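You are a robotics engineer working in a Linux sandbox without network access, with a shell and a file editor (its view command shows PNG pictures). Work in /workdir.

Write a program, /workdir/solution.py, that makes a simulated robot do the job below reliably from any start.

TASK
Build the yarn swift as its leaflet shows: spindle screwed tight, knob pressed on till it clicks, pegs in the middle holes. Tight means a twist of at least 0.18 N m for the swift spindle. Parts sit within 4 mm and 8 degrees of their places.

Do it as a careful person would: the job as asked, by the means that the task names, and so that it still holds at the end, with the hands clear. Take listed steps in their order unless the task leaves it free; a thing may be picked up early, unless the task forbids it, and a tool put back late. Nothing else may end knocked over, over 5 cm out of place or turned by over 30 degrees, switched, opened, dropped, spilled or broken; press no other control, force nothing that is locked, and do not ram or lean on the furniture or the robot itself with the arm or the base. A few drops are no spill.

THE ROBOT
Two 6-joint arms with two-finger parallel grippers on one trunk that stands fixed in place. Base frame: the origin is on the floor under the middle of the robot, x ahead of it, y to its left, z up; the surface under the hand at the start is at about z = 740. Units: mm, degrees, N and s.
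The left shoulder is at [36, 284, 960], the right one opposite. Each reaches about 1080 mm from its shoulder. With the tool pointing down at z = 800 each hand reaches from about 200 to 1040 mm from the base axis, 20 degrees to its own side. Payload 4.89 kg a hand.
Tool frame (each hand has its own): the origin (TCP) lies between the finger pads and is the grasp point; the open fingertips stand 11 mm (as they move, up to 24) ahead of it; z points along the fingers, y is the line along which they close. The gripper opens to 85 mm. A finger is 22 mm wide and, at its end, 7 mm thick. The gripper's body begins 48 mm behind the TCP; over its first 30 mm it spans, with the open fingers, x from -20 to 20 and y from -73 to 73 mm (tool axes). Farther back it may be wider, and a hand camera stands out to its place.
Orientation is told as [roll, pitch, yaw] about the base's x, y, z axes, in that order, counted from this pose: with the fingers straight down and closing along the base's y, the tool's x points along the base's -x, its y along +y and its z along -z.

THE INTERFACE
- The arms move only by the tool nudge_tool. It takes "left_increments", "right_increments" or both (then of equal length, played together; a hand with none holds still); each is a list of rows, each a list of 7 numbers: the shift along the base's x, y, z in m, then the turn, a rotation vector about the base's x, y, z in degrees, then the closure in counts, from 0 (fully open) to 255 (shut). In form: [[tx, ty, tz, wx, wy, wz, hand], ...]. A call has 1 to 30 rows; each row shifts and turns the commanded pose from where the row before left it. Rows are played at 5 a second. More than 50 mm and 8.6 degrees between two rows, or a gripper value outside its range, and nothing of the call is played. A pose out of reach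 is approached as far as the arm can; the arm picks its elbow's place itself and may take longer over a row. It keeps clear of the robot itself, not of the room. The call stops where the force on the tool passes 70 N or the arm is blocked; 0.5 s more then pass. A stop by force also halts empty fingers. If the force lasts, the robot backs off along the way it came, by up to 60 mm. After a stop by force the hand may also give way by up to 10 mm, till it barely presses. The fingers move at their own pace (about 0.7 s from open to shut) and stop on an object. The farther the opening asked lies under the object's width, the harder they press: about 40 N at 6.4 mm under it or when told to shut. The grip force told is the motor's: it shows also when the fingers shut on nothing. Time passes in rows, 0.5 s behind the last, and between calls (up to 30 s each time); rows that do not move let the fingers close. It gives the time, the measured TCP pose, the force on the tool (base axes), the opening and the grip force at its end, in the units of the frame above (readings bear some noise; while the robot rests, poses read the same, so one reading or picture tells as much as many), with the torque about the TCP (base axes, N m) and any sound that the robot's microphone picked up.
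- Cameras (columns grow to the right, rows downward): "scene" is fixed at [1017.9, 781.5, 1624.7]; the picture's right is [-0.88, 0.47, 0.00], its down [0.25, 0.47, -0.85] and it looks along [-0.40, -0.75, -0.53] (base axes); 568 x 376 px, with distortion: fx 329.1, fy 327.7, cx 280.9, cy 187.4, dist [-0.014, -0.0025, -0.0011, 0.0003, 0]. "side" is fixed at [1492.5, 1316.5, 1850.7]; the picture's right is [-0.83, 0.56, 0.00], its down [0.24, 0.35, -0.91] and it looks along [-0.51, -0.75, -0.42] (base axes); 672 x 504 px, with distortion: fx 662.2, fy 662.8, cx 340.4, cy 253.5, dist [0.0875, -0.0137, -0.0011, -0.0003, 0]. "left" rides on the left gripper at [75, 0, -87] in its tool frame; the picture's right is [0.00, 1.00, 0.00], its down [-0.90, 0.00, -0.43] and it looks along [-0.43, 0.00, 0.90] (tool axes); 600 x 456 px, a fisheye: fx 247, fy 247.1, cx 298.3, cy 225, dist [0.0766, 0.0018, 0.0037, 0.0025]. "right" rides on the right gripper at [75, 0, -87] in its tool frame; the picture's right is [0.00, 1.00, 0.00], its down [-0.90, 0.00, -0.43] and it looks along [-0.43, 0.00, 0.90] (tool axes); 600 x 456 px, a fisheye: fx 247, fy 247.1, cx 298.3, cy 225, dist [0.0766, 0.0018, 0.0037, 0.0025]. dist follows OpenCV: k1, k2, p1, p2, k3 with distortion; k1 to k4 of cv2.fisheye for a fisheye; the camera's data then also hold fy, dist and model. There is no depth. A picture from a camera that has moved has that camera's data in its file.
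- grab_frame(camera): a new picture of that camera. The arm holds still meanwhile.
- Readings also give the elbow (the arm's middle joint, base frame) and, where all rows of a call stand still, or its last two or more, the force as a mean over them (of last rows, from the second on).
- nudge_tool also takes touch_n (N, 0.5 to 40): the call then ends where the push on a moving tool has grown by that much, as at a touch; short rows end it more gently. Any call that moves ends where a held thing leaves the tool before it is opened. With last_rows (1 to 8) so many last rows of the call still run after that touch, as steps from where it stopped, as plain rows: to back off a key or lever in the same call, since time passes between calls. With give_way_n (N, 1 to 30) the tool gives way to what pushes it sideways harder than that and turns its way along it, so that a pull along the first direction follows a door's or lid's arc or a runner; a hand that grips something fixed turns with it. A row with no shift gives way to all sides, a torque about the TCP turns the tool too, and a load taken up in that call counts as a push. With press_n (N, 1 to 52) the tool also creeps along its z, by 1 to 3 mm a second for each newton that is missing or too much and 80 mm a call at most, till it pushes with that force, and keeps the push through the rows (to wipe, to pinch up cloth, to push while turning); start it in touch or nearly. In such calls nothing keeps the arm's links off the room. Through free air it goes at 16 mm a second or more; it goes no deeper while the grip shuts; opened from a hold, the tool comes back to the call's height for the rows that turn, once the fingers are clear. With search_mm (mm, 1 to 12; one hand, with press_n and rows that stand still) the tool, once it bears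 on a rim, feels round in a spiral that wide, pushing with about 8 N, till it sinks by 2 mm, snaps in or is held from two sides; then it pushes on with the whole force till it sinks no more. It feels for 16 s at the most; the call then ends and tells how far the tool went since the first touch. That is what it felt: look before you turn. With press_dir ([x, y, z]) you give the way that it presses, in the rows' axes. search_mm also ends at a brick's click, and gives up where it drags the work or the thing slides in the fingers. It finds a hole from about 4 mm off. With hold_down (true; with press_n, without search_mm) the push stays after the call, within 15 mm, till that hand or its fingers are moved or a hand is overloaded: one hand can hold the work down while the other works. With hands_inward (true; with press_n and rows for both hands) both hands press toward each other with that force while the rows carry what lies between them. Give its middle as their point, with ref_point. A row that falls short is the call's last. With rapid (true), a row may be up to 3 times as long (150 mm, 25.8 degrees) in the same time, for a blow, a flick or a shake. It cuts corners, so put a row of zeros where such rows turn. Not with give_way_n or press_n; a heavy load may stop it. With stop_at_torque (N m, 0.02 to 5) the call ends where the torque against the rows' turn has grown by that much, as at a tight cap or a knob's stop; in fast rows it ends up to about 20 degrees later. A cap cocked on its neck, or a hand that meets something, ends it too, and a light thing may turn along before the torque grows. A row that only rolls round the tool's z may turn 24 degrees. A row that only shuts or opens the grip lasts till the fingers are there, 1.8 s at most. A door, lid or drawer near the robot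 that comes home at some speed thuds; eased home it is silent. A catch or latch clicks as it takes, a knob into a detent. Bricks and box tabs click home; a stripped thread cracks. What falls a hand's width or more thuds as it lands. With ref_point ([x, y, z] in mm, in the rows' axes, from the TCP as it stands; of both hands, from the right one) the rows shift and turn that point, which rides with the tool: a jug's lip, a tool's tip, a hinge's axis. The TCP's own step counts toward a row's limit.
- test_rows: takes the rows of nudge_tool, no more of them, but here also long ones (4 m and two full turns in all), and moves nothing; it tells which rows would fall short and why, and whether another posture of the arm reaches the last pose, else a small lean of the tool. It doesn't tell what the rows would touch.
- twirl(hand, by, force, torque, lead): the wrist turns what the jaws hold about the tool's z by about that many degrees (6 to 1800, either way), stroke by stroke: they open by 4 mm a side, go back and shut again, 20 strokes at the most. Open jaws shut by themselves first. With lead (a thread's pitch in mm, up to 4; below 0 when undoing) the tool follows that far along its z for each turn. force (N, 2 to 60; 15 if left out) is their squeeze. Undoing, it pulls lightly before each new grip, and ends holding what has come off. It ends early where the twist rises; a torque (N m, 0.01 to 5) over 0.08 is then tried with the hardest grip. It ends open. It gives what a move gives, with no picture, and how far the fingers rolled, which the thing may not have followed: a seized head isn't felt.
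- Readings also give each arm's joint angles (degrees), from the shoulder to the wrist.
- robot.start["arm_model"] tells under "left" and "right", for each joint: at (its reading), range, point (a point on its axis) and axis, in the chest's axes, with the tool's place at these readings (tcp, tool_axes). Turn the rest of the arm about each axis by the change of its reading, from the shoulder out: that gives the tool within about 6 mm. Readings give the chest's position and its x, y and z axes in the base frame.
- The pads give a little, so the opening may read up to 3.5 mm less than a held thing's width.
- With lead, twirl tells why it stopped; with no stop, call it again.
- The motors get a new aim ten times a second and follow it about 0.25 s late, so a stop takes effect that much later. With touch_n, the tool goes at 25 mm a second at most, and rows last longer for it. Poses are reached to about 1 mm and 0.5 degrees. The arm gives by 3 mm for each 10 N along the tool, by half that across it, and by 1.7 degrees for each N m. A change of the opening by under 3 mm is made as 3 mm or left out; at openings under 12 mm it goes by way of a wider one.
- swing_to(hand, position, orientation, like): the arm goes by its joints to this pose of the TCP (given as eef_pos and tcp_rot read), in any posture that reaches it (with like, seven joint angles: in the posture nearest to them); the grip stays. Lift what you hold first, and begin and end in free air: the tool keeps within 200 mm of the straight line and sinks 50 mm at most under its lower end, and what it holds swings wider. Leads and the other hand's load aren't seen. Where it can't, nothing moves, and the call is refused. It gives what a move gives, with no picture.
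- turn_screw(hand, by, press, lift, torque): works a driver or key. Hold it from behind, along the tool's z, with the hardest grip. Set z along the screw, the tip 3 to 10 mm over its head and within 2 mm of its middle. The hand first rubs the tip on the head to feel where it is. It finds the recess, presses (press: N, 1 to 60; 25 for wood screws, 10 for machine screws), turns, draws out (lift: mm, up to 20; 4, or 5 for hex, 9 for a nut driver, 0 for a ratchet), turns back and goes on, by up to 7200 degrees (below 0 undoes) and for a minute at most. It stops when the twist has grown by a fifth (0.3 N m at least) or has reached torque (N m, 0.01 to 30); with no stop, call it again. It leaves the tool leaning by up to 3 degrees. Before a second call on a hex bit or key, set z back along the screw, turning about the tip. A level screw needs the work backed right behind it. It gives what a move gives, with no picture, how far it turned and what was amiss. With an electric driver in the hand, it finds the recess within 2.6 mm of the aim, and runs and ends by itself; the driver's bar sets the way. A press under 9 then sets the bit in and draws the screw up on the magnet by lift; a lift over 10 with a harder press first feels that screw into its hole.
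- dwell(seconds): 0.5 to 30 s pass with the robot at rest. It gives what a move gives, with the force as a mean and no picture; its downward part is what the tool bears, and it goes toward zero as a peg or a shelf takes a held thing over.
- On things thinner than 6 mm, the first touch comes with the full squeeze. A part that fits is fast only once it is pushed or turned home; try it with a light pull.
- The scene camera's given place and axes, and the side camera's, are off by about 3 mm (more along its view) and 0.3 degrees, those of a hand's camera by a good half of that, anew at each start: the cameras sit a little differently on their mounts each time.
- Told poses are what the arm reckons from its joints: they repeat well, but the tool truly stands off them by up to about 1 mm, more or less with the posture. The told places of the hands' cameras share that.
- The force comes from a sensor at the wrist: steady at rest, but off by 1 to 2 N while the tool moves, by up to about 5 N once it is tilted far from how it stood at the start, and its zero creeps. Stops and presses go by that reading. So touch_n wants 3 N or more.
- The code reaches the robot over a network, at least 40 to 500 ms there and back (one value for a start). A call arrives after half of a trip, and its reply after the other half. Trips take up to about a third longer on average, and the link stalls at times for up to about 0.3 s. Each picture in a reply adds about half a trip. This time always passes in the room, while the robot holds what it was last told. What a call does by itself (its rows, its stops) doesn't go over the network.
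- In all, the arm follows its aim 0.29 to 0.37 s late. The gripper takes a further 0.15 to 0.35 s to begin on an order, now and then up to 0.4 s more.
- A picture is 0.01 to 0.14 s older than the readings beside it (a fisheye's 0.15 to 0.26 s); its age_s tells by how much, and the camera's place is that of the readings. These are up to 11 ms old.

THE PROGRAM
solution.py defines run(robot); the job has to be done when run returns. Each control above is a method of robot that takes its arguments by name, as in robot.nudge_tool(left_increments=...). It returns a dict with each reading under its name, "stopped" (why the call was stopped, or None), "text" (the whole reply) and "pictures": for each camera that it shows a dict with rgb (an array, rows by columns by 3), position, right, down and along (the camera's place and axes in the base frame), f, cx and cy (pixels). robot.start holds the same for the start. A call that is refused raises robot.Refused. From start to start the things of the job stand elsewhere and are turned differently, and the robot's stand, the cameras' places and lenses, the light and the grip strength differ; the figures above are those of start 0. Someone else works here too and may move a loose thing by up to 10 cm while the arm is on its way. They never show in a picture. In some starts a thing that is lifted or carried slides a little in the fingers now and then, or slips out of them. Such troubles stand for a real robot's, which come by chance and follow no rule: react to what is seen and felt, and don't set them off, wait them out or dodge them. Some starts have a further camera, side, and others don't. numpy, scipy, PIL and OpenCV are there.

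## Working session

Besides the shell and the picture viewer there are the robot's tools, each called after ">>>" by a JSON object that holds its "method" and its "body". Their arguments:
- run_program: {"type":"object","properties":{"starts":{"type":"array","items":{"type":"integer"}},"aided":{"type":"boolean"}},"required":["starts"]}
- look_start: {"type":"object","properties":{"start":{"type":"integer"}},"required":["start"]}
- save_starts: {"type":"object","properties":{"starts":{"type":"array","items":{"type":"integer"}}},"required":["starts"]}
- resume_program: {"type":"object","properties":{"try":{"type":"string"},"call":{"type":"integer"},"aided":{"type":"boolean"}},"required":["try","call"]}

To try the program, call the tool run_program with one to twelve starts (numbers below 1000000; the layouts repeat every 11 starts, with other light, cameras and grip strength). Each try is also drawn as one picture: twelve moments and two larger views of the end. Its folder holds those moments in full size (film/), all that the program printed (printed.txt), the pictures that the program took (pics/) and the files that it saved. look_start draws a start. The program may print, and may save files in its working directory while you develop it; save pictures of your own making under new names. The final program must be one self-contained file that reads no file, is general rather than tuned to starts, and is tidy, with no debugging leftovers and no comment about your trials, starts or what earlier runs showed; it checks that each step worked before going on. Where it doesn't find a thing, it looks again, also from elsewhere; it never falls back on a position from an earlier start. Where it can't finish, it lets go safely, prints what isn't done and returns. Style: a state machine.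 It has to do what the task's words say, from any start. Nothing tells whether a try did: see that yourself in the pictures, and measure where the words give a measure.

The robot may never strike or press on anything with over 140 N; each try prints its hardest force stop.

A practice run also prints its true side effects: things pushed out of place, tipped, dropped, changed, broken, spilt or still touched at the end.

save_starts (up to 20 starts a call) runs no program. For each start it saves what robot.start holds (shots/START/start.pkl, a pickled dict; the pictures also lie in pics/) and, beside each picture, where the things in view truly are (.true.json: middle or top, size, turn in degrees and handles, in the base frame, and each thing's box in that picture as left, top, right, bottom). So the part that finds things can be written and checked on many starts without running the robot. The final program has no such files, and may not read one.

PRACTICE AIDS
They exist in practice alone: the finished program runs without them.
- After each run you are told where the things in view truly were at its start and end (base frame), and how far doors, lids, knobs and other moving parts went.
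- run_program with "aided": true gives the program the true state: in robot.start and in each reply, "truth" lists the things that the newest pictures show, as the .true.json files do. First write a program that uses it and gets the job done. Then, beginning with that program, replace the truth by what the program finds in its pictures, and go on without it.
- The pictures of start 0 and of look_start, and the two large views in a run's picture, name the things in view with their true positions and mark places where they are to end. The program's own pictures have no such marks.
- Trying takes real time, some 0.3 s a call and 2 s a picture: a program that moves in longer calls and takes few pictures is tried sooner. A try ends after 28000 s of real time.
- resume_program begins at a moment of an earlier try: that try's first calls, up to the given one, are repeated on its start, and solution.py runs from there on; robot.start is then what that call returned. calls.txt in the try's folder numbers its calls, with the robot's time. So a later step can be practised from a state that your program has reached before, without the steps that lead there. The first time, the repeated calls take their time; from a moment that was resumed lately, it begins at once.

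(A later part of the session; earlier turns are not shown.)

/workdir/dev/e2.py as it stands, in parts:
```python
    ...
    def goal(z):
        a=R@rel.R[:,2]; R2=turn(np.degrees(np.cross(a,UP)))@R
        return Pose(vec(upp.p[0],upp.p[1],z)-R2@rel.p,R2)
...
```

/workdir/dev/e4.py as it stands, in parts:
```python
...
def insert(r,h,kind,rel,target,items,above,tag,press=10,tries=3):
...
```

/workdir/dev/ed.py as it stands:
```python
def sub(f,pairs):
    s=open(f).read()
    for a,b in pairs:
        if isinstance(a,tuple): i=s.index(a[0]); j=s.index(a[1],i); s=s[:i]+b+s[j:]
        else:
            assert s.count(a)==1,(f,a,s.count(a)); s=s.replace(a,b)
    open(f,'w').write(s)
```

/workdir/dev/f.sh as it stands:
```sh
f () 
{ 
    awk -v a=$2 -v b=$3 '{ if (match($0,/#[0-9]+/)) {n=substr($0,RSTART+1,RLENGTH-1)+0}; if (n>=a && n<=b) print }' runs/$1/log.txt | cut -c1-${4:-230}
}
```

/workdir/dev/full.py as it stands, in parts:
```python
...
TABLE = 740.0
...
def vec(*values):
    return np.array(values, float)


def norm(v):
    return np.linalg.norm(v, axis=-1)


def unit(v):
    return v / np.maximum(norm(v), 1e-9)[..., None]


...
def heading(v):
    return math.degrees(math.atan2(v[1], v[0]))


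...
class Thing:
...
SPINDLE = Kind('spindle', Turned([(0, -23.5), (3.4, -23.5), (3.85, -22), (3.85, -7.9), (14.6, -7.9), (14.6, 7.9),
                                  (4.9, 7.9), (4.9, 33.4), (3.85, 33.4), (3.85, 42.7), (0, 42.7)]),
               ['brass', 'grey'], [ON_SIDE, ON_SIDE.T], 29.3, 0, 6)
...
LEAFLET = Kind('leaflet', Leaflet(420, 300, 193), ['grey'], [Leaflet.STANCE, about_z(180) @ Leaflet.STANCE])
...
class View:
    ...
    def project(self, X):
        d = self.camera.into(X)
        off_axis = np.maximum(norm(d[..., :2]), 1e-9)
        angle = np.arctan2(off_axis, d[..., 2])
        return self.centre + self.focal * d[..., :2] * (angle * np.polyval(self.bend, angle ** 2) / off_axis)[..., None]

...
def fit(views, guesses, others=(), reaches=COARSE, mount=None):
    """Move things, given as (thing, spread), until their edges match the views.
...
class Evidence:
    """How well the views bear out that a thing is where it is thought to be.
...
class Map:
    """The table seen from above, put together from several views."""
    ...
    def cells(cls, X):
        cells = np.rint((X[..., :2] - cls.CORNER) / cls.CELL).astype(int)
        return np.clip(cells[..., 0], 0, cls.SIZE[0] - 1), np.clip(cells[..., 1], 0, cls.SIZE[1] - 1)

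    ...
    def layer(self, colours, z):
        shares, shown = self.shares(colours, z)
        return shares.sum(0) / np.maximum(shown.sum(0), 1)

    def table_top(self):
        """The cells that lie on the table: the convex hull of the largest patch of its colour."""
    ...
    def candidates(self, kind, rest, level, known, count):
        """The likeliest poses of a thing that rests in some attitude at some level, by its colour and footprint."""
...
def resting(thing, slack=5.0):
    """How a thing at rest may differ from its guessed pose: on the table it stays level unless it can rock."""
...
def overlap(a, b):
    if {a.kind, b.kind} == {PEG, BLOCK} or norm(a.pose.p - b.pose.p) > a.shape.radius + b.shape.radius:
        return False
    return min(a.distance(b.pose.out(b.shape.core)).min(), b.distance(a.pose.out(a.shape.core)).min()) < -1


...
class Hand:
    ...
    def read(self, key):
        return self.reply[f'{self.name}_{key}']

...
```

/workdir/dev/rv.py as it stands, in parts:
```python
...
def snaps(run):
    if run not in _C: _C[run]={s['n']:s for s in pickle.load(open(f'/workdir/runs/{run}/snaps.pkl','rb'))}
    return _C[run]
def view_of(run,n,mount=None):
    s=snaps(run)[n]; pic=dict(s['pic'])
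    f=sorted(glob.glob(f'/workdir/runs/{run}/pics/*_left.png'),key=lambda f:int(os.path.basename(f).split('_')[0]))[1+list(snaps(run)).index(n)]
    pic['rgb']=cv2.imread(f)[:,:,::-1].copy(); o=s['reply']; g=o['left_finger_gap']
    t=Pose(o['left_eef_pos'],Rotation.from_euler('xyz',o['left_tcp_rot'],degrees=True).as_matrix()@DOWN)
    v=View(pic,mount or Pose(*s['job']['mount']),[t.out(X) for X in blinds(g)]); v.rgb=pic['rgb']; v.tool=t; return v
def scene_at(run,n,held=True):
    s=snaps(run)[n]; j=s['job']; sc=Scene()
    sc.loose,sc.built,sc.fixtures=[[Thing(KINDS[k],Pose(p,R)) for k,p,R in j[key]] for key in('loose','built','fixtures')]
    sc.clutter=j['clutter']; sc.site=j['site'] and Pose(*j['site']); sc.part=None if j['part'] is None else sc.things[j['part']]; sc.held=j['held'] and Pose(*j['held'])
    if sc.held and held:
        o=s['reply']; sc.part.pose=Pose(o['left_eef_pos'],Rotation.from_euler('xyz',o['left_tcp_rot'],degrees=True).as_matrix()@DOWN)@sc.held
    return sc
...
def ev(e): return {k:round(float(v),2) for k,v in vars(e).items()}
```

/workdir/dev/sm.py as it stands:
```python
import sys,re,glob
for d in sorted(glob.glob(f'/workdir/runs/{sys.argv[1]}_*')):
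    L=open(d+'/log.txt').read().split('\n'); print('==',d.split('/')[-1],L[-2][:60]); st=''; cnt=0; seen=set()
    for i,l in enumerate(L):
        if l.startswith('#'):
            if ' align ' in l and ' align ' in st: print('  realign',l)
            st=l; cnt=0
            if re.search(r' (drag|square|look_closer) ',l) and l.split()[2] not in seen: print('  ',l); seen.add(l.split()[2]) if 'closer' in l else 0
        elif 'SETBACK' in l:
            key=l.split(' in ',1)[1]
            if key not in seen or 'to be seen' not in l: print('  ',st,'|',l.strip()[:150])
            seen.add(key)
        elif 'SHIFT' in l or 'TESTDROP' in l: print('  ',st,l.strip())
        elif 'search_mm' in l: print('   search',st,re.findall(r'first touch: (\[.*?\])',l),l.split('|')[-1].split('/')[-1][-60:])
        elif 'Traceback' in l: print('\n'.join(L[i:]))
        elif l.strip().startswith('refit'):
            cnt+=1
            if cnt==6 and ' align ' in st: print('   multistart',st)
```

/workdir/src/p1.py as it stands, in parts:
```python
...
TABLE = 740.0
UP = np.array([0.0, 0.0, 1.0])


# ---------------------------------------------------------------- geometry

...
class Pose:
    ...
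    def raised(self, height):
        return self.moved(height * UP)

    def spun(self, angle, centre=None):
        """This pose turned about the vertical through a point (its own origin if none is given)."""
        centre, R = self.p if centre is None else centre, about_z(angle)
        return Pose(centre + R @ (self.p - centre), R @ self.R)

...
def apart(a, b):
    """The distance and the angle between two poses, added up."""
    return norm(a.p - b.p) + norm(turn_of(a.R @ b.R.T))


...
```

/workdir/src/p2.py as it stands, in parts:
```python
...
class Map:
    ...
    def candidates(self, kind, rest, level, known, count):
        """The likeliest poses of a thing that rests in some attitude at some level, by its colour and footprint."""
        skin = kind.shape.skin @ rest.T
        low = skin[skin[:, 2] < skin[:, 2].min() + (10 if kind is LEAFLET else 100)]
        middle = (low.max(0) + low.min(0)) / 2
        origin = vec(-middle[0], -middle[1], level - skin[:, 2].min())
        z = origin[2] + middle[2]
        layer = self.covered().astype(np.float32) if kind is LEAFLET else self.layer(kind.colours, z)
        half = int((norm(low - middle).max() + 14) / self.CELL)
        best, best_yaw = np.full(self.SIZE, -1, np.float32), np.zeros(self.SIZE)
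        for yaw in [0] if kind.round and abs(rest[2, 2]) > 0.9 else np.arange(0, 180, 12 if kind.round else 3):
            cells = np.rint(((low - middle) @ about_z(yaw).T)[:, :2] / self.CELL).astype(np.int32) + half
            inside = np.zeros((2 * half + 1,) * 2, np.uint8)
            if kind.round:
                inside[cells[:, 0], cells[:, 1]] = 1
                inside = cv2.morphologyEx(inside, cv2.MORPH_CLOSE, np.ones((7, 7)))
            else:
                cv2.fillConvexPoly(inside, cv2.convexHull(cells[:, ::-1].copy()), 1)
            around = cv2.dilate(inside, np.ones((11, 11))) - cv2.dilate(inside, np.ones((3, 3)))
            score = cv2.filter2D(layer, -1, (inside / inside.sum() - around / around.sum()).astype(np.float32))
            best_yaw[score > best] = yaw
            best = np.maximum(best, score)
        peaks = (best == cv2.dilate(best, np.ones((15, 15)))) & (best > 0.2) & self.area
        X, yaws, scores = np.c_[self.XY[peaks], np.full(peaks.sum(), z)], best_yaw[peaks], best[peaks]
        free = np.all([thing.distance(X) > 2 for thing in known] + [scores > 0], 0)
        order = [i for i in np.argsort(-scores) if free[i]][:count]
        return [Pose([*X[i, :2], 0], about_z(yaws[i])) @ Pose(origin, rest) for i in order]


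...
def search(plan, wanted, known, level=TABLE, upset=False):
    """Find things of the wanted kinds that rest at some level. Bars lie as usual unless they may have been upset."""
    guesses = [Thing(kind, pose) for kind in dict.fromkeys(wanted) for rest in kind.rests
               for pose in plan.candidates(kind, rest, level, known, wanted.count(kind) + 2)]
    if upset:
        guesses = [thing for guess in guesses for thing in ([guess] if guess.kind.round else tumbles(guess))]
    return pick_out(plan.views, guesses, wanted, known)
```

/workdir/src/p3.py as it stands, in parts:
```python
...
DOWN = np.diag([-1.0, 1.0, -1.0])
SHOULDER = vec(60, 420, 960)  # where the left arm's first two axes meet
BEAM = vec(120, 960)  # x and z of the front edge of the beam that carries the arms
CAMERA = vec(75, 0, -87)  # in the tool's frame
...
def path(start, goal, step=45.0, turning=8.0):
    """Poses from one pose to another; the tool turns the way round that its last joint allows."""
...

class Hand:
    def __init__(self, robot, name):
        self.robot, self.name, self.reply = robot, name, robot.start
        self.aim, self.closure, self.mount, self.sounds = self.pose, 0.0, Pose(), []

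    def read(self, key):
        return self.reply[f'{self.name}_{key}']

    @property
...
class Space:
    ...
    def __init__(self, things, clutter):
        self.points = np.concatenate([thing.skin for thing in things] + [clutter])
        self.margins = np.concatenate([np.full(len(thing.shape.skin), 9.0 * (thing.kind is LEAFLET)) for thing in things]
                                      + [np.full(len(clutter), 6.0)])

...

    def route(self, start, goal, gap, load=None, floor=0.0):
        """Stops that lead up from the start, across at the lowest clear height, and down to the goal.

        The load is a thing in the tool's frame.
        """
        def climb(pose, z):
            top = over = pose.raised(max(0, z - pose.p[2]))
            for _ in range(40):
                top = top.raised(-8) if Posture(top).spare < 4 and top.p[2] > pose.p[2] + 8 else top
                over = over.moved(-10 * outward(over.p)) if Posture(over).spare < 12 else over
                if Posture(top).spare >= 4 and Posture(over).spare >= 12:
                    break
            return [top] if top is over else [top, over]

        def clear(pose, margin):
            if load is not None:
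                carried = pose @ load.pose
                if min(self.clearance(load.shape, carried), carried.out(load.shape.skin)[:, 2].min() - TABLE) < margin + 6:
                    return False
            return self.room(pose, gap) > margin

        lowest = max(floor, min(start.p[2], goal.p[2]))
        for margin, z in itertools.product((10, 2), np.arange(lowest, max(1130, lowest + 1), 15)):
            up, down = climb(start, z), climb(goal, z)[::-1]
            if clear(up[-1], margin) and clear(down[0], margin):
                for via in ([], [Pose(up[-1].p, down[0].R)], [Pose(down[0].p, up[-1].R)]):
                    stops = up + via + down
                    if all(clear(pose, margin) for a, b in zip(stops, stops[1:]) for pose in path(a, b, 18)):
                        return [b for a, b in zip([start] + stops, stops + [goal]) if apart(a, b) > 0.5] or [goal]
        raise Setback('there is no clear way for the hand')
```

```bash
cd /workdir && python3 dev/sm.py 024 | grep -v "multistart\|search #" | cut -c1-200
```

```text
== 024_start108 END 997.7 420
   #72 t=120.4 carry upper foot TESTDROP #74 upper foot row 16/19 at [612.6  -7.1 781.8]
   #72 t=120.4 carry upper foot | SETBACK #74 in carry: the hand did not get there: TEST DROP
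   #96 t=167.4 plan spindle SHIFT [ 563.4 -162.1  754.1] -> [ 560.  -168.   754.4] width 29 spare 16 lean 0 roll -68
   #96 t=167.4 pick spindle | SETBACK #100 in pick: the spindle is no longer where it was
   #119 t=201.5 look_closer spindle
   #131 t=242.8 choose spindle | SETBACK #131 in choose: the spindle is not to be seen
   #329 t=786.9 examine spindle | SETBACK #329 in examine: there is no place to look from
   #365 t=877.1 examine spindle | SETBACK #365 in examine: there is no place to look from
   #383 t=914.6 look_closer spindle | SETBACK #383 in look_closer: there is no place to look from
   #401 t=947.9 look_closer spindle | SETBACK #401 in look_closer: there is no place to look from
   #419 t=981.7 look_closer spindle | SETBACK #419 in look_closer: there is no place to look from
== 024_start109 END 1235.0 637
   #45 t=91.2 carry lower foot TESTDROP #47 lower foot row 6/10 at [716.1 -12.2 770.6]
   #45 t=91.2 carry lower foot | SETBACK #47 in carry: the hand did not get there: TEST DROP
   #235 t=470.1 carry lower arm | SETBACK #236 in carry: the hand did not get there: stopped in row 12 (left hand): the held thing left the tool; the commanded pose is now the measured
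   #285 t=568.7 examine peg | SETBACK #288 in examine: the peg is not seen where it lay
   #309 t=614.9 drag upper arm
   #381 t=752.1 carry knob TESTDROP #383 knob row 18/23 at [713.6   3.6 839.9]
   #381 t=752.1 carry knob | SETBACK #383 in carry: the hand did not get there: TEST DROP
   #405 t=803.3 plan knob | SETBACK #405 in plan: there is no way to take the knob
   #423 t=829.5 examine knob | SETBACK #426 in examine: the knob is not seen where it lay
   #444 t=871.5 examine knob | SETBACK #447 in examine: the knob is not seen where it lay
   #465 t=912.2 examine knob | SETBACK #468 in examine: the knob is not seen where it lay
   #486 t=950.6 examine knob | SETBACK #489 in examine: the knob is not seen where it lay
   #507 t=988.8 examine knob | SETBACK #510 in examine: the knob is not seen where it lay
   #528 t=1028.5 examine knob | SETBACK #531 in examine: the knob is not seen where it lay
   #549 t=1065.0 examine knob | SETBACK #552 in examine: the knob is not seen where it lay
   #570 t=1101.7 examine knob | SETBACK #573 in examine: the knob is not seen where it lay
   #591 t=1141.1 examine knob | SETBACK #594 in examine: the knob is not seen where it lay
   #612 t=1178.7 examine knob | SETBACK #615 in examine: the knob is not seen where it lay
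   #633 t=1217.0 examine knob | SETBACK #636 in examine: the knob is not seen where it lay
== 024_start110 END 904.2 542
   #220 t=370.5 carry lower arm TESTDROP #222 lower arm row 9/28 at [895.7 -38.1 837.8]
   #220 t=370.5 carry lower arm | SETBACK #222 in carry: the hand did not get there: TEST DROP
   #272 t=460.9 drag upper arm
   #303 t=517.5 plan upper arm SHIFT [1047.9  -35.6  748.3] -> [860. -24. 748.] width 28 spare 16 lean 30 roll 132
   #370 t=622.0 carry knob TESTDROP #372 knob row 17/23 at [691.8 -32.  839.5]
   #370 t=622.0 carry knob | SETBACK #372 in carry: the hand did not get there: TEST DROP
   #394 t=663.6 plan knob | SETBACK #394 in plan: there is no way to take the knob
   #412 t=684.5 examine knob | SETBACK #415 in examine: the knob is not seen where it lay
   #436 t=731.9 plan knob | SETBACK #436 in plan: there is no way to take the knob
   #457 t=766.9 plan knob | SETBACK #457 in plan: there is no way to take the knob
   #475 t=788.0 examine knob | SETBACK #478 in examine: the knob is not seen where it lay
   #499 t=837.5 plan knob | SETBACK #499 in plan: there is no way to take the knob
   #520 t=868.9 plan knob | SETBACK #520 in plan: there is no way to take the knob
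   #541 t=900.4 plan knob | SETBACK #541 in plan: there is no way to take the knob
== 024_start111 END 1124.5 620
   #58 t=99.7 pick upper foot | SETBACK #62 in pick: the upper foot is no longer where it was
   #113 t=197.3 plan spindle SHIFT [ 451.1 -136.2  754.9] -> [ 428.  -132.   754.4] width 29 spare 16 lean 0 roll -59
   #233 t=440.4 carry washer TESTDROP #235 washer row 9/16 at [705.8 110.6 833.4]
   #233 t=440.4 carry washer | SETBACK #235 in carry: the hand did not get there: TEST DROP
   #312 t=574.4 drag upper arm
   #343 t=641.4 plan upper arm SHIFT [1001.7   69.2  748.3] -> [860.  48. 748.] width 28 spare 16 lean 42 roll 97
   #406 t=733.9 carry knob TESTDROP #408 knob row 12/21 at [631.2 116.7 840.4]
   #406 t=733.9 carry knob | SETBACK #408 in carry: the hand did not get there: TEST DROP
   #427 t=765.2 examine knob | SETBACK #430 in examine: the knob is not seen where it lay
   #451 t=816.2 plan knob | SETBACK #451 in plan: there is no way to take the knob
   #469 t=840.2 examine knob | SETBACK #472 in examine: the knob is not seen where it lay
   #490 t=879.2 examine knob | SETBACK #493 in examine: the knob is not seen where it lay
   #514 t=933.2 plan knob | SETBACK #514 in plan: there is no way to take the knob
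   #532 t=957.5 examine knob | SETBACK #535 in examine: the knob is not seen where it lay
   #553 t=994.8 examine knob | SETBACK #556 in examine: the knob is not seen where it lay
   #577 t=1046.0 plan knob | SETBACK #577 in plan: there is no way to take the knob
   #595 t=1070.0 examine knob | SETBACK #598 in examine: the knob is not seen where it lay
   #616 t=1106.8 examine knob | SETBACK #619 in examine: the knob is not seen where it lay
== 024_start112 END 981.6 541
   #34 t=67.8 plan roller SHIFT [651.7 -64.9 762.5] -> [ 608.  -108.   762.5] width 30 spare 16 lean 0 roll -1
   #248 t=465.0 plan upper arm SHIFT [963.7 -21.  748.5] -> [896.   0. 748.] width 28 spare 16 lean 42 roll 90
   #287 t=520.8 carry upper arm TESTDROP #289 upper arm row 12/22 at [812.7 -10.2 839.1]
   #287 t=520.8 carry upper arm | SETBACK #289 in carry: the hand did not get there: TEST DROP
   #348 t=631.4 carry knob TESTDROP #350 knob row 13/22 at [685.6  55.3 840. ]
   #348 t=631.4 carry knob | SETBACK #350 in carry: the hand did not get there: TEST DROP
   #372 t=675.3 plan knob | SETBACK #372 in plan: there is no way to take the knob
   #390 t=699.5 examine knob | SETBACK #393 in examine: the knob is not seen where it lay
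   #411 t=737.4 examine knob | SETBACK #414 in examine: the knob is not seen where it lay
   #435 t=789.3 plan knob | SETBACK #435 in plan: there is no way to take the knob
   #456 t=826.4 plan knob | SETBACK #456 in plan: there is no way to take the knob
   #474 t=850.2 examine knob | SETBACK #477 in examine: the knob is not seen where it lay
   #498 t=903.3 plan knob | SETBACK #498 in plan: there is no way to take the knob
   #516 t=927.4 examine knob | SETBACK #519 in examine: the knob is not seen where it lay
   #537 t=964.3 examine knob | SETBACK #540 in examine: the knob is not seen where it lay
== 024_start113 END 1522.3 854
   #75 t=125.6 carry upper foot TESTDROP #77 upper foot row 11/17 at [781.2  94.1 795.5]
   #75 t=125.6 carry upper foot | SETBACK #77 in carry: the hand did not get there: TEST DROP
   #217 t=428.4 pick washer | SETBACK #221 in pick: the washer is no longer where it was
   #255 t=497.9 carry washer TESTDROP #257 washer row 11/24 at [649.3 -17.9 833.3]
   #255 t=497.9 carry washer | SETBACK #257 in carry: the hand did not get there: TEST DROP
   #315 t=601.2 carry lower arm TESTDROP #317 lower arm row 5/20 at [891.8  52.8 838.4]
   #315 t=601.2 carry lower arm | SETBACK #317 in carry: the hand did not get there: TEST DROP
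   #366 t=695.4 plan upper arm SHIFT [993.2  30.5 748.7] -> [908.  48. 748.] width 28 spare 16 lean 42 roll 92
   #470 t=861.5 carry peg TESTDROP #472 peg row 6/30 at [481.6  72.6 841.2]
   #470 t=861.5 carry peg | SETBACK #472 in carry: the hand did not get there: TEST DROP
   #532 t=969.2 carry peg TESTDROP #534 peg row 5/26 at [464.5  35.7 841.2]
   #532 t=969.2 carry peg | SETBACK #534 in carry: the hand did not get there: TEST DROP
   #683 t=1212.9 carry roller TESTDROP #685 roller row 11/29 at [510.3 161.5 912.3]
   #683 t=1212.9 carry roller | SETBACK #685 in carry: the hand did not get there: TEST DROP
   #717 t=1271.3 carry roller TESTDROP #719 roller row 19/30 at [550.7 103.7 912.5]
   #717 t=1271.3 carry roller | SETBACK #719 in carry: the hand did not get there: TEST DROP
   #830 t=1473.4 square roller
```

```bash
cd /workdir && cat > /tmp/o6.py <<'E'
exec(open('/workdir/dev/rv.py').read())
ims=[]
for run,key,P in [('024_start108','upper',(634,-22,755)),('024_start109','knob',(703,26,810)),('024_start110','knob',(664,-15,770)),('024_start111','knob',(642,185,753))]:
    S=snaps(run); P=vec(*P); late=list(S)[len(S)*2//3:]
    def d(n):
        p=S[n]['pic']; o=P-vec(*p['position']); return norm(o)+(0 if unit(o)@vec(*p['along'])>.85 else 999)
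    ns=sorted(late,key=d); n0=ns[0]; n1=next(n for n in ns if norm(vec(*S[n]['pic']['position'])-S[n0]['pic']['position'])>90)
    col=[]
    for n in (n0,n1):
        v=view_of(run,n); u=v.project(P); k=3 if key=='knob' else 2
        raw=cv2.resize(np.clip(v.rgb[:,:,::-1]*1.3,0,255).astype(np.uint8),None,fx=k,fy=k,interpolation=cv2.INTER_CUBIC)
        col.append(cv2.getRectSubPix(raw,(330,330),tuple(float(x) for x in u*k)))
    print(run,n0,n1,[x for x in S[n0]['truth'] if key in x['name']])
    ims.append(np.vstack(col))
cv2.imwrite('/tmp/a.png',np.hstack(ims))
E
OMP_NUM_THREADS=1 python3 /tmp/o6.py | cut -c1-300
```

```text
024_start108 359 356 [{'name': 'upper swift foot', 'centre': [634.0, -22.0, 755.0], 'size': [240.0, 32.0, 20.0], 'yaw': -136.0, 'tilt': 17, 'foot_top_z': [740.0, 769.0]}]
024_start109 528 540 [{'name': 'swift knob', 'centre': [703.0, 26.0, 810.0], 'size': [26.0, 25.0, 20.0], 'yaw': -104.0, 'tilt': 0, 'foot_top_z': [800.0, 820.0]}]
024_start110 466 517 [{'name': 'swift knob', 'centre': [664.0, -15.0, 770.0], 'size': [26.0, 25.0, 20.0], 'yaw': 119.0, 'tilt': 0, 'foot_top_z': [760.0, 781.0]}]
024_start111 577 553 [{'name': 'swift knob', 'centre': [642.0, 185.0, 753.0], 'size': [26.0, 25.0, 20.0], 'yaw': 145.0, 'tilt': 88, 'foot_top_z': [740.0, 766.0]}]
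```

View /tmp/a.png

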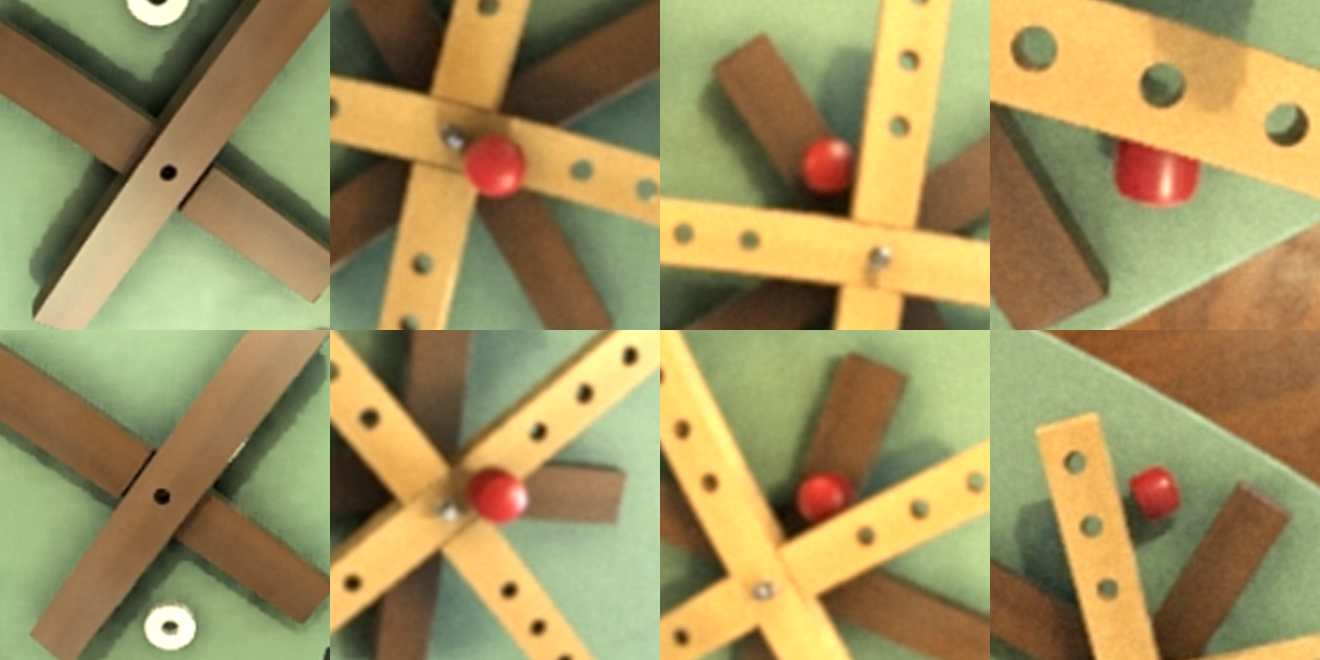

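```bash
cd /workdir && for s in 109 110 111 112; do grep "detect:" runs/024_start$s/log.txt | tail -11 | grep -o "missing \[[^]]*\]\|('knob', [^)]*)" | tr '\n' ' '; echo; echo; done; . dev/f.sh; f 024_start108 74 131 210 | grep -v "swift lower" | head -40
```

```text
missing [] ('knob', [1172.0, 43.0, 750.0], 0) missing [] ('knob', [1163.0, 47.0, 752.0], 91) missing [] ('knob', [1167.0, 44.0, 752.0], 95) missing [] ('knob', [1171.0, 44.0, 750.0], 0) missing [] ('knob', [1164.0, 47.0, 752.0], 92) missing [] ('knob', [1166.0, 45.0, 752.0], 93) missing [] ('knob', [1171.0, 44.0, 750.0], 0) missing [] ('knob', [1163.0, 47.0, 753.0], 93) missing [] ('knob', [1164.0, 46.0, 755.0], 85) missing [] ('knob', [1167.0, 44.0, 752.0], 86) missing [] ('knob', [1162.0, 47.0, 753.0], 92) 

missing [] ('knob', [524.0, 67.0, 750.0], 0) missing [] ('knob', [524.0, 68.0, 750.0], 0) missing [] ('knob', [525.0, 67.0, 750.0], 0) missing [] ('knob', [1166.0, -53.0, 754.0], 92) missing [] ('knob', [1165.0, -54.0, 754.0], 89) missing [] ('knob', [1167.0, -54.0, 755.0], 85) missing [] ('knob', [1166.0, -54.0, 753.0], 97) missing [] ('knob', [1165.0, -55.0, 754.0], 95) missing [] ('knob', [1167.0, -55.0, 755.0], 87) missing [] ('knob', [1167.0, -54.0, 752.0], 96) missing [] ('knob', [1166.0, -54.0, 754.0], 93) 

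missing [] ('knob', [522.0, 165.0, 750.0], 0) missing [] ('knob', [1164.0, 47.0, 754.0], 93) missing [] ('knob', [643.0, 186.0, 754.0], 88) missing [] ('knob', [1164.0, 46.0, 753.0], 90) missing [] ('knob', [1164.0, 47.0, 752.0], 93) missing [] ('knob', [643.0, 186.0, 754.0], 88) missing [] ('knob', [1171.0, 44.0, 750.0], 0) missing [] ('knob', [1162.0, 47.0, 753.0], 92) missing [] ('knob', [642.0, 186.0, 753.0], 88) missing [] ('knob', [1164.0, 47.0, 753.0], 90) missing [] ('knob', [1163.0, 47.0, 753.0], 92) 

missing [] ('knob', [588.0, 142.0, 750.0], 0) missing [] ('knob', [588.0, 144.0, 750.0], 0) missing [] ('knob', [1113.0, -6.0, 754.0], 91) missing [] ('knob', [1114.0, -5.0, 752.0], 91) missing [] ('knob', [1112.0, -4.0, 753.0], 94) missing [] ('knob', [1112.0, -5.0, 755.0], 87) missing [] ('knob', [1112.0, -4.0, 753.0], 90) missing [] ('knob', [1113.0, -4.0, 753.0], 93) missing [] ('knob', [1116.0, -6.0, 753.0], 71) missing [] ('knob', [1113.0, -4.0, 753.0], 91) missing [] ('knob', [1112.0, -4.0, 754.0], 92) 

      TESTDROP #74 upper foot row 16/19 at [612.6  -7.1 781.8]
   SETBACK #74 in carry: the hand did not get there: TEST DROP
#74 t=127.7 recover upper foot
#74 t=127.7 survey upper foot
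      refit upper foot [632.1 -20.1 750. ] d [ 1.6 -1.4  0. ] w [-0.   0.   0.1] shown 4.2 col 0.92 bare 0.00 edges 0.65 votes 277  err [-1.9  1.9 -5. ] yaw 0.4 ttilt 17
      detect: missing [] clutter 970 [('leaflet', [676.0, -258.0, 741.0], 28), ('peg block', [446.0, -44.0, 753.0], 0), ('lower arm', [893.0, -29.0, 748.0], 0), ('upper arm', [974.0, 16.0, 748.0], 180), ('peg',
#93 t=152.8 calibrate upper foot
      mount [1.43, -0.63, -2.38] [0.1, -0.06, -0.13]
#93 t=152.8 choose upper foot
#93 t=152.8 examine spindle
      refit spindle [ 563.5 -162.1  753.7] d [ 0.8 -1.  -0.7] w [-2.7  0.8 -0.8] shown 1.0 col 0.87 bare 0.00 edges 0.75 votes 87  err [ 0.7 -1.3 -0.3] ttilt 90
      refit spindle [ 563.4 -162.1  754.1] d [-0.1 -0.   0.4] w [-0.6  0.2 -0.1] shown 1.0 col 0.87 bare 0.00 edges 0.74 votes 89  err [ 0.6 -1.3  0.2] ttilt 90
#96 t=167.4 plan spindle
      SHIFT [ 563.4 -162.1  754.1] -> [ 560.  -168.   754.4] width 29 spare 16 lean 0 roll -68
#96 t=167.4 pick spindle
      refit spindle [ 563.4 -162.1  754.1] d [0. 0. 0.] w [0. 0. 0.] shown 1.0 col 0.01 bare 0.99 edges 0.04 votes -122 BAD err [66.6 50.7  0.2] ttilt 90
   SETBACK #100 in pick: the spindle is no longer where it was
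#100 t=174.5 recover spindle
#100 t=174.5 survey spindle
      refit spindle [633.3 -21.2 774. ] d [0. 0. 0.] w [0. 0. 0.] shown 4.7 col 0.15 bare 0.00 edges 0.11 votes -430 BAD err [139.3 200.8  28.6] ttilt 90
      refit spindle [633.3 -21.2 774. ] d [0. 0. 0.] w [0. 0. 0.] shown 4.7 col 0.15 bare 0.00 edges 0.14 votes -403 BAD err [139.3 200.8  28.6] ttilt 90
      detect: missing ['spindle'] clutter 896 [('leaflet', [677.0, -257.0, 740.0], 28), ('peg block', [447.0, -44.0, 753.0], 0), ('lower arm', [894.0, -30.0, 748.0], 0), ('upper arm', [975.0, 15.0, 749.0], 180)
#119 t=201.5 look_closer spindle
      refit spindle [633.3 -20.8 774. ] d [0. 0. 0.] w [0. 0. 0.] shown 8.4 col 0.27 bare 0.01 edges 0.11 votes -803 BAD err [139.3 201.2  28.6] ttilt 90
      refit spindle [633.3 -20.8 774. ] d [0. 0. 0.] w [0. 0. 0.] shown 8.4 col 0.27 bare 0.01 edges 0.09 votes -833 BAD err [139.3 201.2  28.6] ttilt 90
      detect: missing ['spindle'] clutter 878 [('leaflet', [677.0, -257.0, 741.0], 28), ('peg block', [447.0, -44.0, 754.0], 0), ('lower arm', [894.0, -29.0, 749.0], 0), ('upper arm', [975.0, 16.0, 749.0], 180)
#131 t=242.8 calibrate spindle
      mount [1.43, -0.63, -2.38] [0.1, -0.06, -0.13]
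#131 t=242.8 choose spindle
   SETBACK #131 in choose: the spindle is not to be seen
#131 t=242.8 recover spindle
#131 t=242.8 survey spindle
      refit spindle [632.5 -20.8 774. ] d [0. 0. 0.] w [0. 0. 0.] shown 3.3 col 0.03 bare 0.00 edges 0.12 votes -262 BAD err [138.5 201.2  28.6] ttilt 90
      refit spindle [632.5 -20.8 774. ] d [0. 0. 0.] w [0. 0. 0.] shown 3.3 col 0.03 bare 0.00 edges 0.13 votes -260 BAD err [138.5 201.2  28.6] ttilt 90
      detect: missing ['spindle'] clutter 1022 [('leaflet', [677.0, -258.0, 741.0], 28), ('peg block', [447.0, -44.0, 753.0], 0), ('lower arm', [893.0, -29.0, 748.0], 0), ('upper arm', [974.0, 16.0, 749.0], 180
```

```bash
cd /workdir && cat > /tmp/o8.py <<'E'
exec(open('/workdir/dev/rv.py').read())
run='024_start108'; S=snaps(run); ns=[n for n in S if 101<=n<=131]; print(ns)
vs=[view_of(run,n) for n in ns]; sc=scene_at(run,ns[-1],False)
top=Map(vs).table_top(); P=vec(494,-222,755)
lf=[t for t in sc.fixtures if t.kind is LEAFLET]
for views in (vs[:6],vs):
    plan=Map(views,top,lf)
    for rest in SPINDLE.rests:
        for pose in plan.candidates(SPINDLE,rest,TABLE,sc.things,3):
            t=Thing(SPINDLE,pose); ov=[o.kind.name for o in sc.things if overlap(t,o)]; fit(views,[(t,resting(t))],sc.things); print(pose.p,round(heading(pose.R[:,2])),'->',t.pose.p,ov,ev(Evidence(views,t,sc.things)))
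    print()
L=plan.layer(SPINDLE.colours,755); i,j=Map.cells(P)
ims=[cv2.resize(cv2.cvtColor((L[i-50:i+50,j-50:j+50]*255).astype(np.uint8),8),(300,300),interpolation=0)]
for v in vs:
    u=v.project(P); raw=cv2.resize(np.clip(v.rgb[:,:,::-1]*1.3,0,255).astype(np.uint8),None,fx=3,fy=3,interpolation=cv2.INTER_CUBIC)
    ims.append(cv2.getRectSubPix(raw,(300,300),tuple(float(x) for x in u*3)))
ims=(ims+[ims[0]*0]*12)[:12]
cv2.imwrite('/tmp/a.png',np.vstack([np.hstack(ims[k:k+4]) for k in (0,4,8)]))
E
OMP_NUM_THREADS=1 python3 /tmp/o8.py; . dev/f.sh;  f 024_start108 326 365 230 | grep -v "BAD\|swift" | head
```

```text
[104, 107, 110, 113, 116, 119, 122, 125, 128, 131]
[ 618.2 -111.6  754.4] 36 -> [ 623.1 -109.8  751.7] ['washer'] {'shown': 2.69, 'colour': 0.66, 'bare': 0.33, 'edges': 0.3, 'votes': -155.0, 'good': 0.0}
[ 467.  -335.5  754.4] 84 -> [ 471.3 -336.6  754.6] [] {'shown': 0.85, 'colour': 0.97, 'bare': 0.01, 'edges': 0.1, 'votes': -53.0, 'good': 0.0}
[ 840.4 -266.   754.4] 0 -> [ 844.5 -274.3  752.1] ['leaflet'] {'shown': 1.08, 'colour': 0.99, 'bare': 0.0, 'edges': 0.46, 'votes': 23.0, 'good': 1.0}
[ 619.8 -110.4  754.4] -144 -> [ 616.2 -113.6  753.9] ['washer'] {'shown': 2.5, 'colour': 0.72, 'bare': 0.26, 'edges': 0.26, 'votes': -201.0, 'good': 0.0}
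[ 477.6 -412.9  754.4] -48 -> [ 474.2 -415.2  754.5] [] {'shown': 0.99, 'colour': 0.98, 'bare': 0.02, 'edges': 0.2, 'votes': -63.0, 'good': 0.0}
[ 859.6 -266.   754.4] 180 -> [ 867.4 -276.4  753.1] ['leaflet'] {'shown': 1.09, 'colour': 0.99, 'bare': 0.0, 'edges': 0.29, 'votes': -31.0, 'good': 0.0}

[ 619.6 -111.1  754.4] 48 -> [ 621.5 -111.1  749.6] ['washer'] {'shown': 4.91, 'colour': 0.65, 'bare': 0.33, 'edges': 0.26, 'votes': -384.0, 'good': 0.0}
[ 467.  -335.5  754.4] 84 -> [ 471.3 -336.6  754.6] [] {'shown': 0.85, 'colour': 0.97, 'bare': 0.01, 'edges': 0.1, 'votes': -53.0, 'good': 0.0}
[ 838.4 -266.   754.4] 0 -> [ 844.3 -274.8  751. ] ['leaflet'] {'shown': 1.48, 'colour': 0.99, 'bare': 0.0, 'edges': 0.4, 'votes': 1.0, 'good': 0.0}
[ 477.6 -412.9  754.4] -48 -> [ 474.2 -415.2  754.5] [] {'shown': 0.99, 'colour': 0.98, 'bare': 0.02, 'edges': 0.2, 'votes': -63.0, 'good': 0.0}
[ 622.4 -108.9  754.4] -132 -> [ 621.7 -111.   747.8] ['washer'] {'shown': 4.01, 'colour': 0.62, 'bare': 0.35, 'edges': 0.25, 'votes': -402.0, 'good': 0.0}
[ 473.2 -369.7  754.4] -60 -> [ 477.1 -365.4  754.4] [] {'shown': 0.93, 'colour': 0.99, 'bare': 0.0, 'edges': 0.05, 'votes': -78.0, 'good': 0.0}

#329 t=786.9 calibrate spindle
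      mount [1.43, -0.63, -2.38] [0.1, -0.06, -0.13]
#329 t=786.9 choose spindle
#329 t=786.9 examine spindle
   SETBACK #329 in examine: there is no place to look from
#329 t=786.9 recover spindle
#329 t=786.9 survey spindle
      detect: missing ['spindle'] clutter 962 [('leaflet', [677.0, -258.0, 740.0], 28), ('peg block', [446.0, -44.0, 753.0], 0), ('lower arm', [893.0, -28.0, 748.0], 0), ('upper arm', [974.0, 17.0, 748.0], 180), ('peg', [455.0, 51
#347 t=823.0 look_closer spindle
      detect: missing [] clutter 946 [('leaflet', [677.0, -256.0, 741.0], 28), ('peg block', [447.0, -44.0, 753.0], 0), ('lower arm', [893.0, -29.0, 749.0], 0), ('upper arm', [974.0, 17.0, 749.0], 180), ('peg', [444.0, -83.0, 766.
```

View /tmp/a.png

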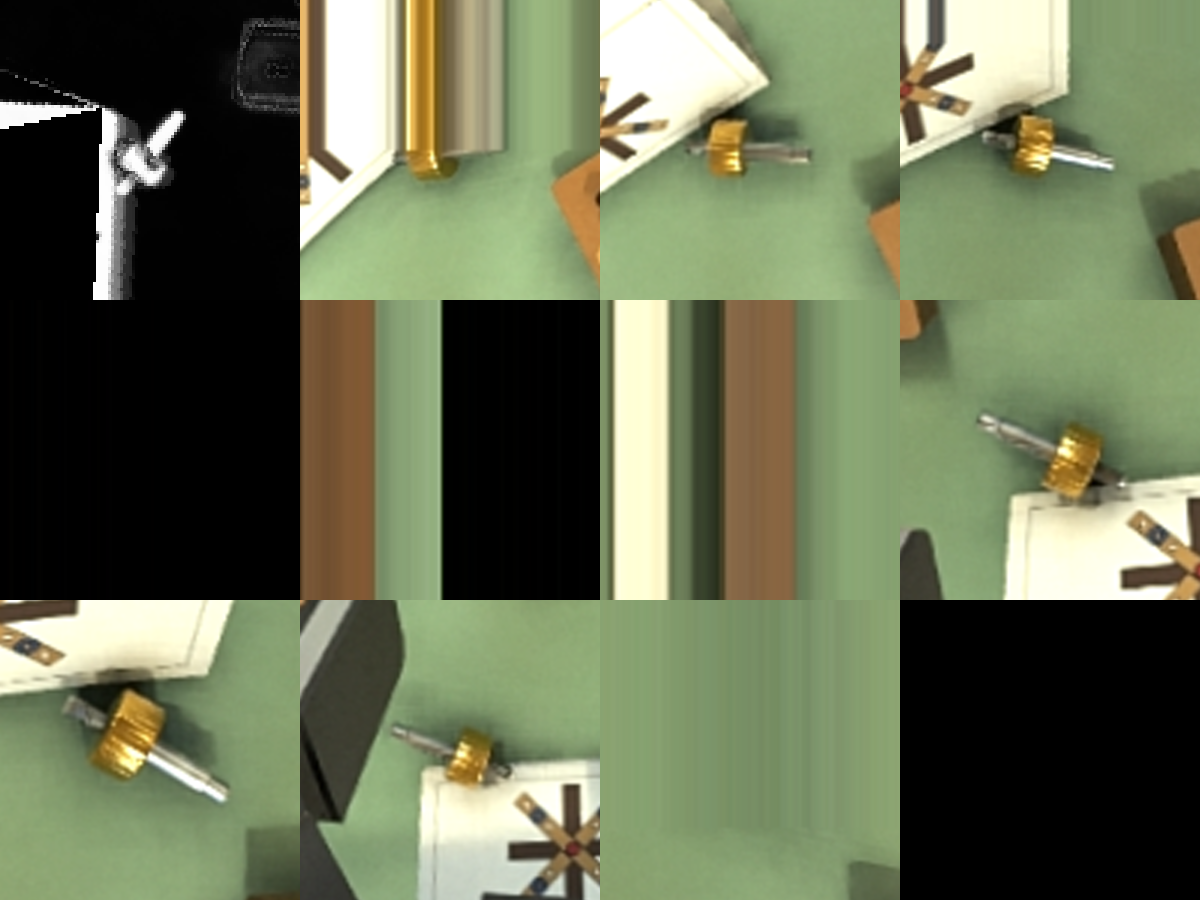

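```bash
cd /workdir && cat > /tmp/o8.py <<'E'
exec(open('/workdir/dev/rv.py').read())
run='024_start108'; S=snaps(run); ns=[n for n in S if 101<=n<=131]; print(ns)
vs=[view_of(run,n) for n in ns]; sc=scene_at(run,ns[-1],False)
top=Map(vs).table_top(); P=vec(494,-222,755)
lf=[t for t in sc.fixtures if t.kind is LEAFLET]
for views in (vs[:6],vs):
    plan=Map(views,top,lf)
    for rest in SPINDLE.rests:
        for i,pose in enumerate(plan.candidates(SPINDLE,rest,TABLE,sc.things,30)):
          if norm(pose.p-P)<40:
            t=Thing(SPINDLE,pose); ov=[o.kind.name for o in sc.things if overlap(t,o)]; fit(views,[(t,resting(t))],sc.things); print(i,pose.p,round(heading(pose.R[:,2])),'->',t.pose.p,round(heading(t.pose.R[:,2])),ov,ev(Evidence(views,t,sc.things)))
    print()
E
OMP_NUM_THREADS=1 python3 /tmp/o8.py; grep "detect: missing \[\]" runs/024_start108/log.txt | grep -o "('spindle'[^)]*)"
```

```text
[104, 107, 110, 113, 116, 119, 122, 125, 128, 131]
11 [ 506.4 -239.1  754.4] 132 -> [ 507.9 -240.6  755. ] 132 [] {'shown': 2.06, 'colour': 0.78, 'bare': 0.02, 'edges': 0.52, 'votes': 26.0, 'good': 1.0}
10 [ 511.6 -250.   754.4] 180 -> [ 510.5 -251.7  753.1] 178 ['leaflet'] {'shown': 1.54, 'colour': 0.81, 'bare': 0.04, 'edges': 0.44, 'votes': 18.0, 'good': 1.0}

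14 [ 501.8 -225.6  754.4] 144 -> [ 502.3 -228.8  754.6] 145 [] {'shown': 5.31, 'colour': 0.79, 'bare': 0.01, 'edges': 0.74, 'votes': 416.0, 'good': 1.0}
15 [ 494.4 -250.   754.4] 0 -> [ 492.1 -251.2  750.1] -6 ['leaflet'] {'shown': 2.71, 'colour': 0.72, 'bare': 0.08, 'edges': 0.35, 'votes': -52.0, 'good': 0.0}

('spindle', [565.0, -163.0, 753.0], 87)
('spindle', [563.0, -161.0, 754.0], 87)
('spindle', [514.0, -503.0, 815.0], 95)
('spindle', [766.0, -494.0, 757.0], 88)
```

```bash
cd /workdir && rm -rf src_024 && cp -r src src_024 && python3 - <<'E'
import sys; sys.path.insert(0,'dev')
from ed import sub
sub('src/p1.py',[
("""UP = np.array([0.0, 0.0, 1.0])
""","""UP = np.array([0.0, 0.0, 1.0])
SHOULDER = np.array([60.0, 420.0, 960.0])  # where the left arm's first two axes meet
REACH = 1050.0  # from the shoulder's axis, with the tool leaning outward
"""),
])
sub('src/p2.py',[
("""        peaks = (best == cv2.dilate(best, np.ones((15, 15)))) & (best > 0.2) & self.area
""","""        best *= self.area & (norm(self.XY - SHOULDER[:2]) < REACH + kind.shape.radius)
        peaks = (best == cv2.dilate(best, np.ones((15, 15)))) & (best > 0.2)
"""),
("wanted.count(kind) + 2)]","wanted.count(kind) + (4 if upset and kind.round else 2))]"),
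])
sub('src/p3.py',[
("""SHOULDER = vec(60, 420, 960)  # where the left arm's first two axes meet
""",""),
("9.0 * (thing.kind is LEAFLET)","6.0 * (thing.kind is LEAFLET)"),
(('''    def route(self''','''        def climb('''),'''    def route(self, start, goal, gap, load=None, floor=0.0):
        """Stops that lead up from the start, across at the lowest clear height, and down to the goal.

        The load is a thing in the tool's frame. It is carried low for as long as nothing is in its way.
        """
'''),
("""        lowest = max(floor, min""","""        def stairs(stops, margin):
            level, steps = start.p[2] + 20, []
            for a, b in zip(stops, stops[1:]):
                poses = [a] + path(a, b, 18)
                for pair in zip(poses, poses[1:]):
                    while level < pair[0].p[2] and not all(clear(pose.below(level), margin) for pose in pair):
                        steps += [pair[0].below(level), pair[0].below(level + 25)]
                        level += 25
                steps.append(b.below(level))
            return [stops[0].below(start.p[2] + 20)] + steps

        lowest = max(floor, min"""),
("""                        return [b for a, b in zip([start] + stops, stops + [goal]) if apart(a, b) > 0.5] or [goal]
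""","""                        return corners([start] + (stops if load is None else stairs(stops, margin)) + [goal])
"""),
("""class Hand:""",'''def corners(stops):
    """The stops of a way, less the first and those that it passes straight through."""
    kept = stops[:1]
    for stop, after in zip(stops[1:], stops[2:]):
        if apart(kept[-1], stop) + apart(stop, after) > apart(kept[-1], after) + 0.5 or apart(stop, after) > 150:
            kept.append(stop)
    return kept[1:] + stops[-1:]


class Hand:'''),
])
sub('src/p1.py',[
("""    def spun(self""","""    def below(self, z):
        return self.raised(min(0.0, z - self.p[2]))

    def spun(self"""),
])
E
grep -n "def corners" -A9 src/p3.py
```

```text
84:def corners(stops):
85-    """The stops of a way, less the first and those that it passes straight through."""
86-    kept = stops[:1]
87-    for stop, after in zip(stops[1:], stops[2:]):
88-        if apart(kept[-1], stop) + apart(stop, after) > apart(kept[-1], after) + 0.5 or apart(stop, after) > 150:
89-            kept.append(stop)
90-    return kept[1:] + stops[-1:]
91-
92-
93-class Hand:
```

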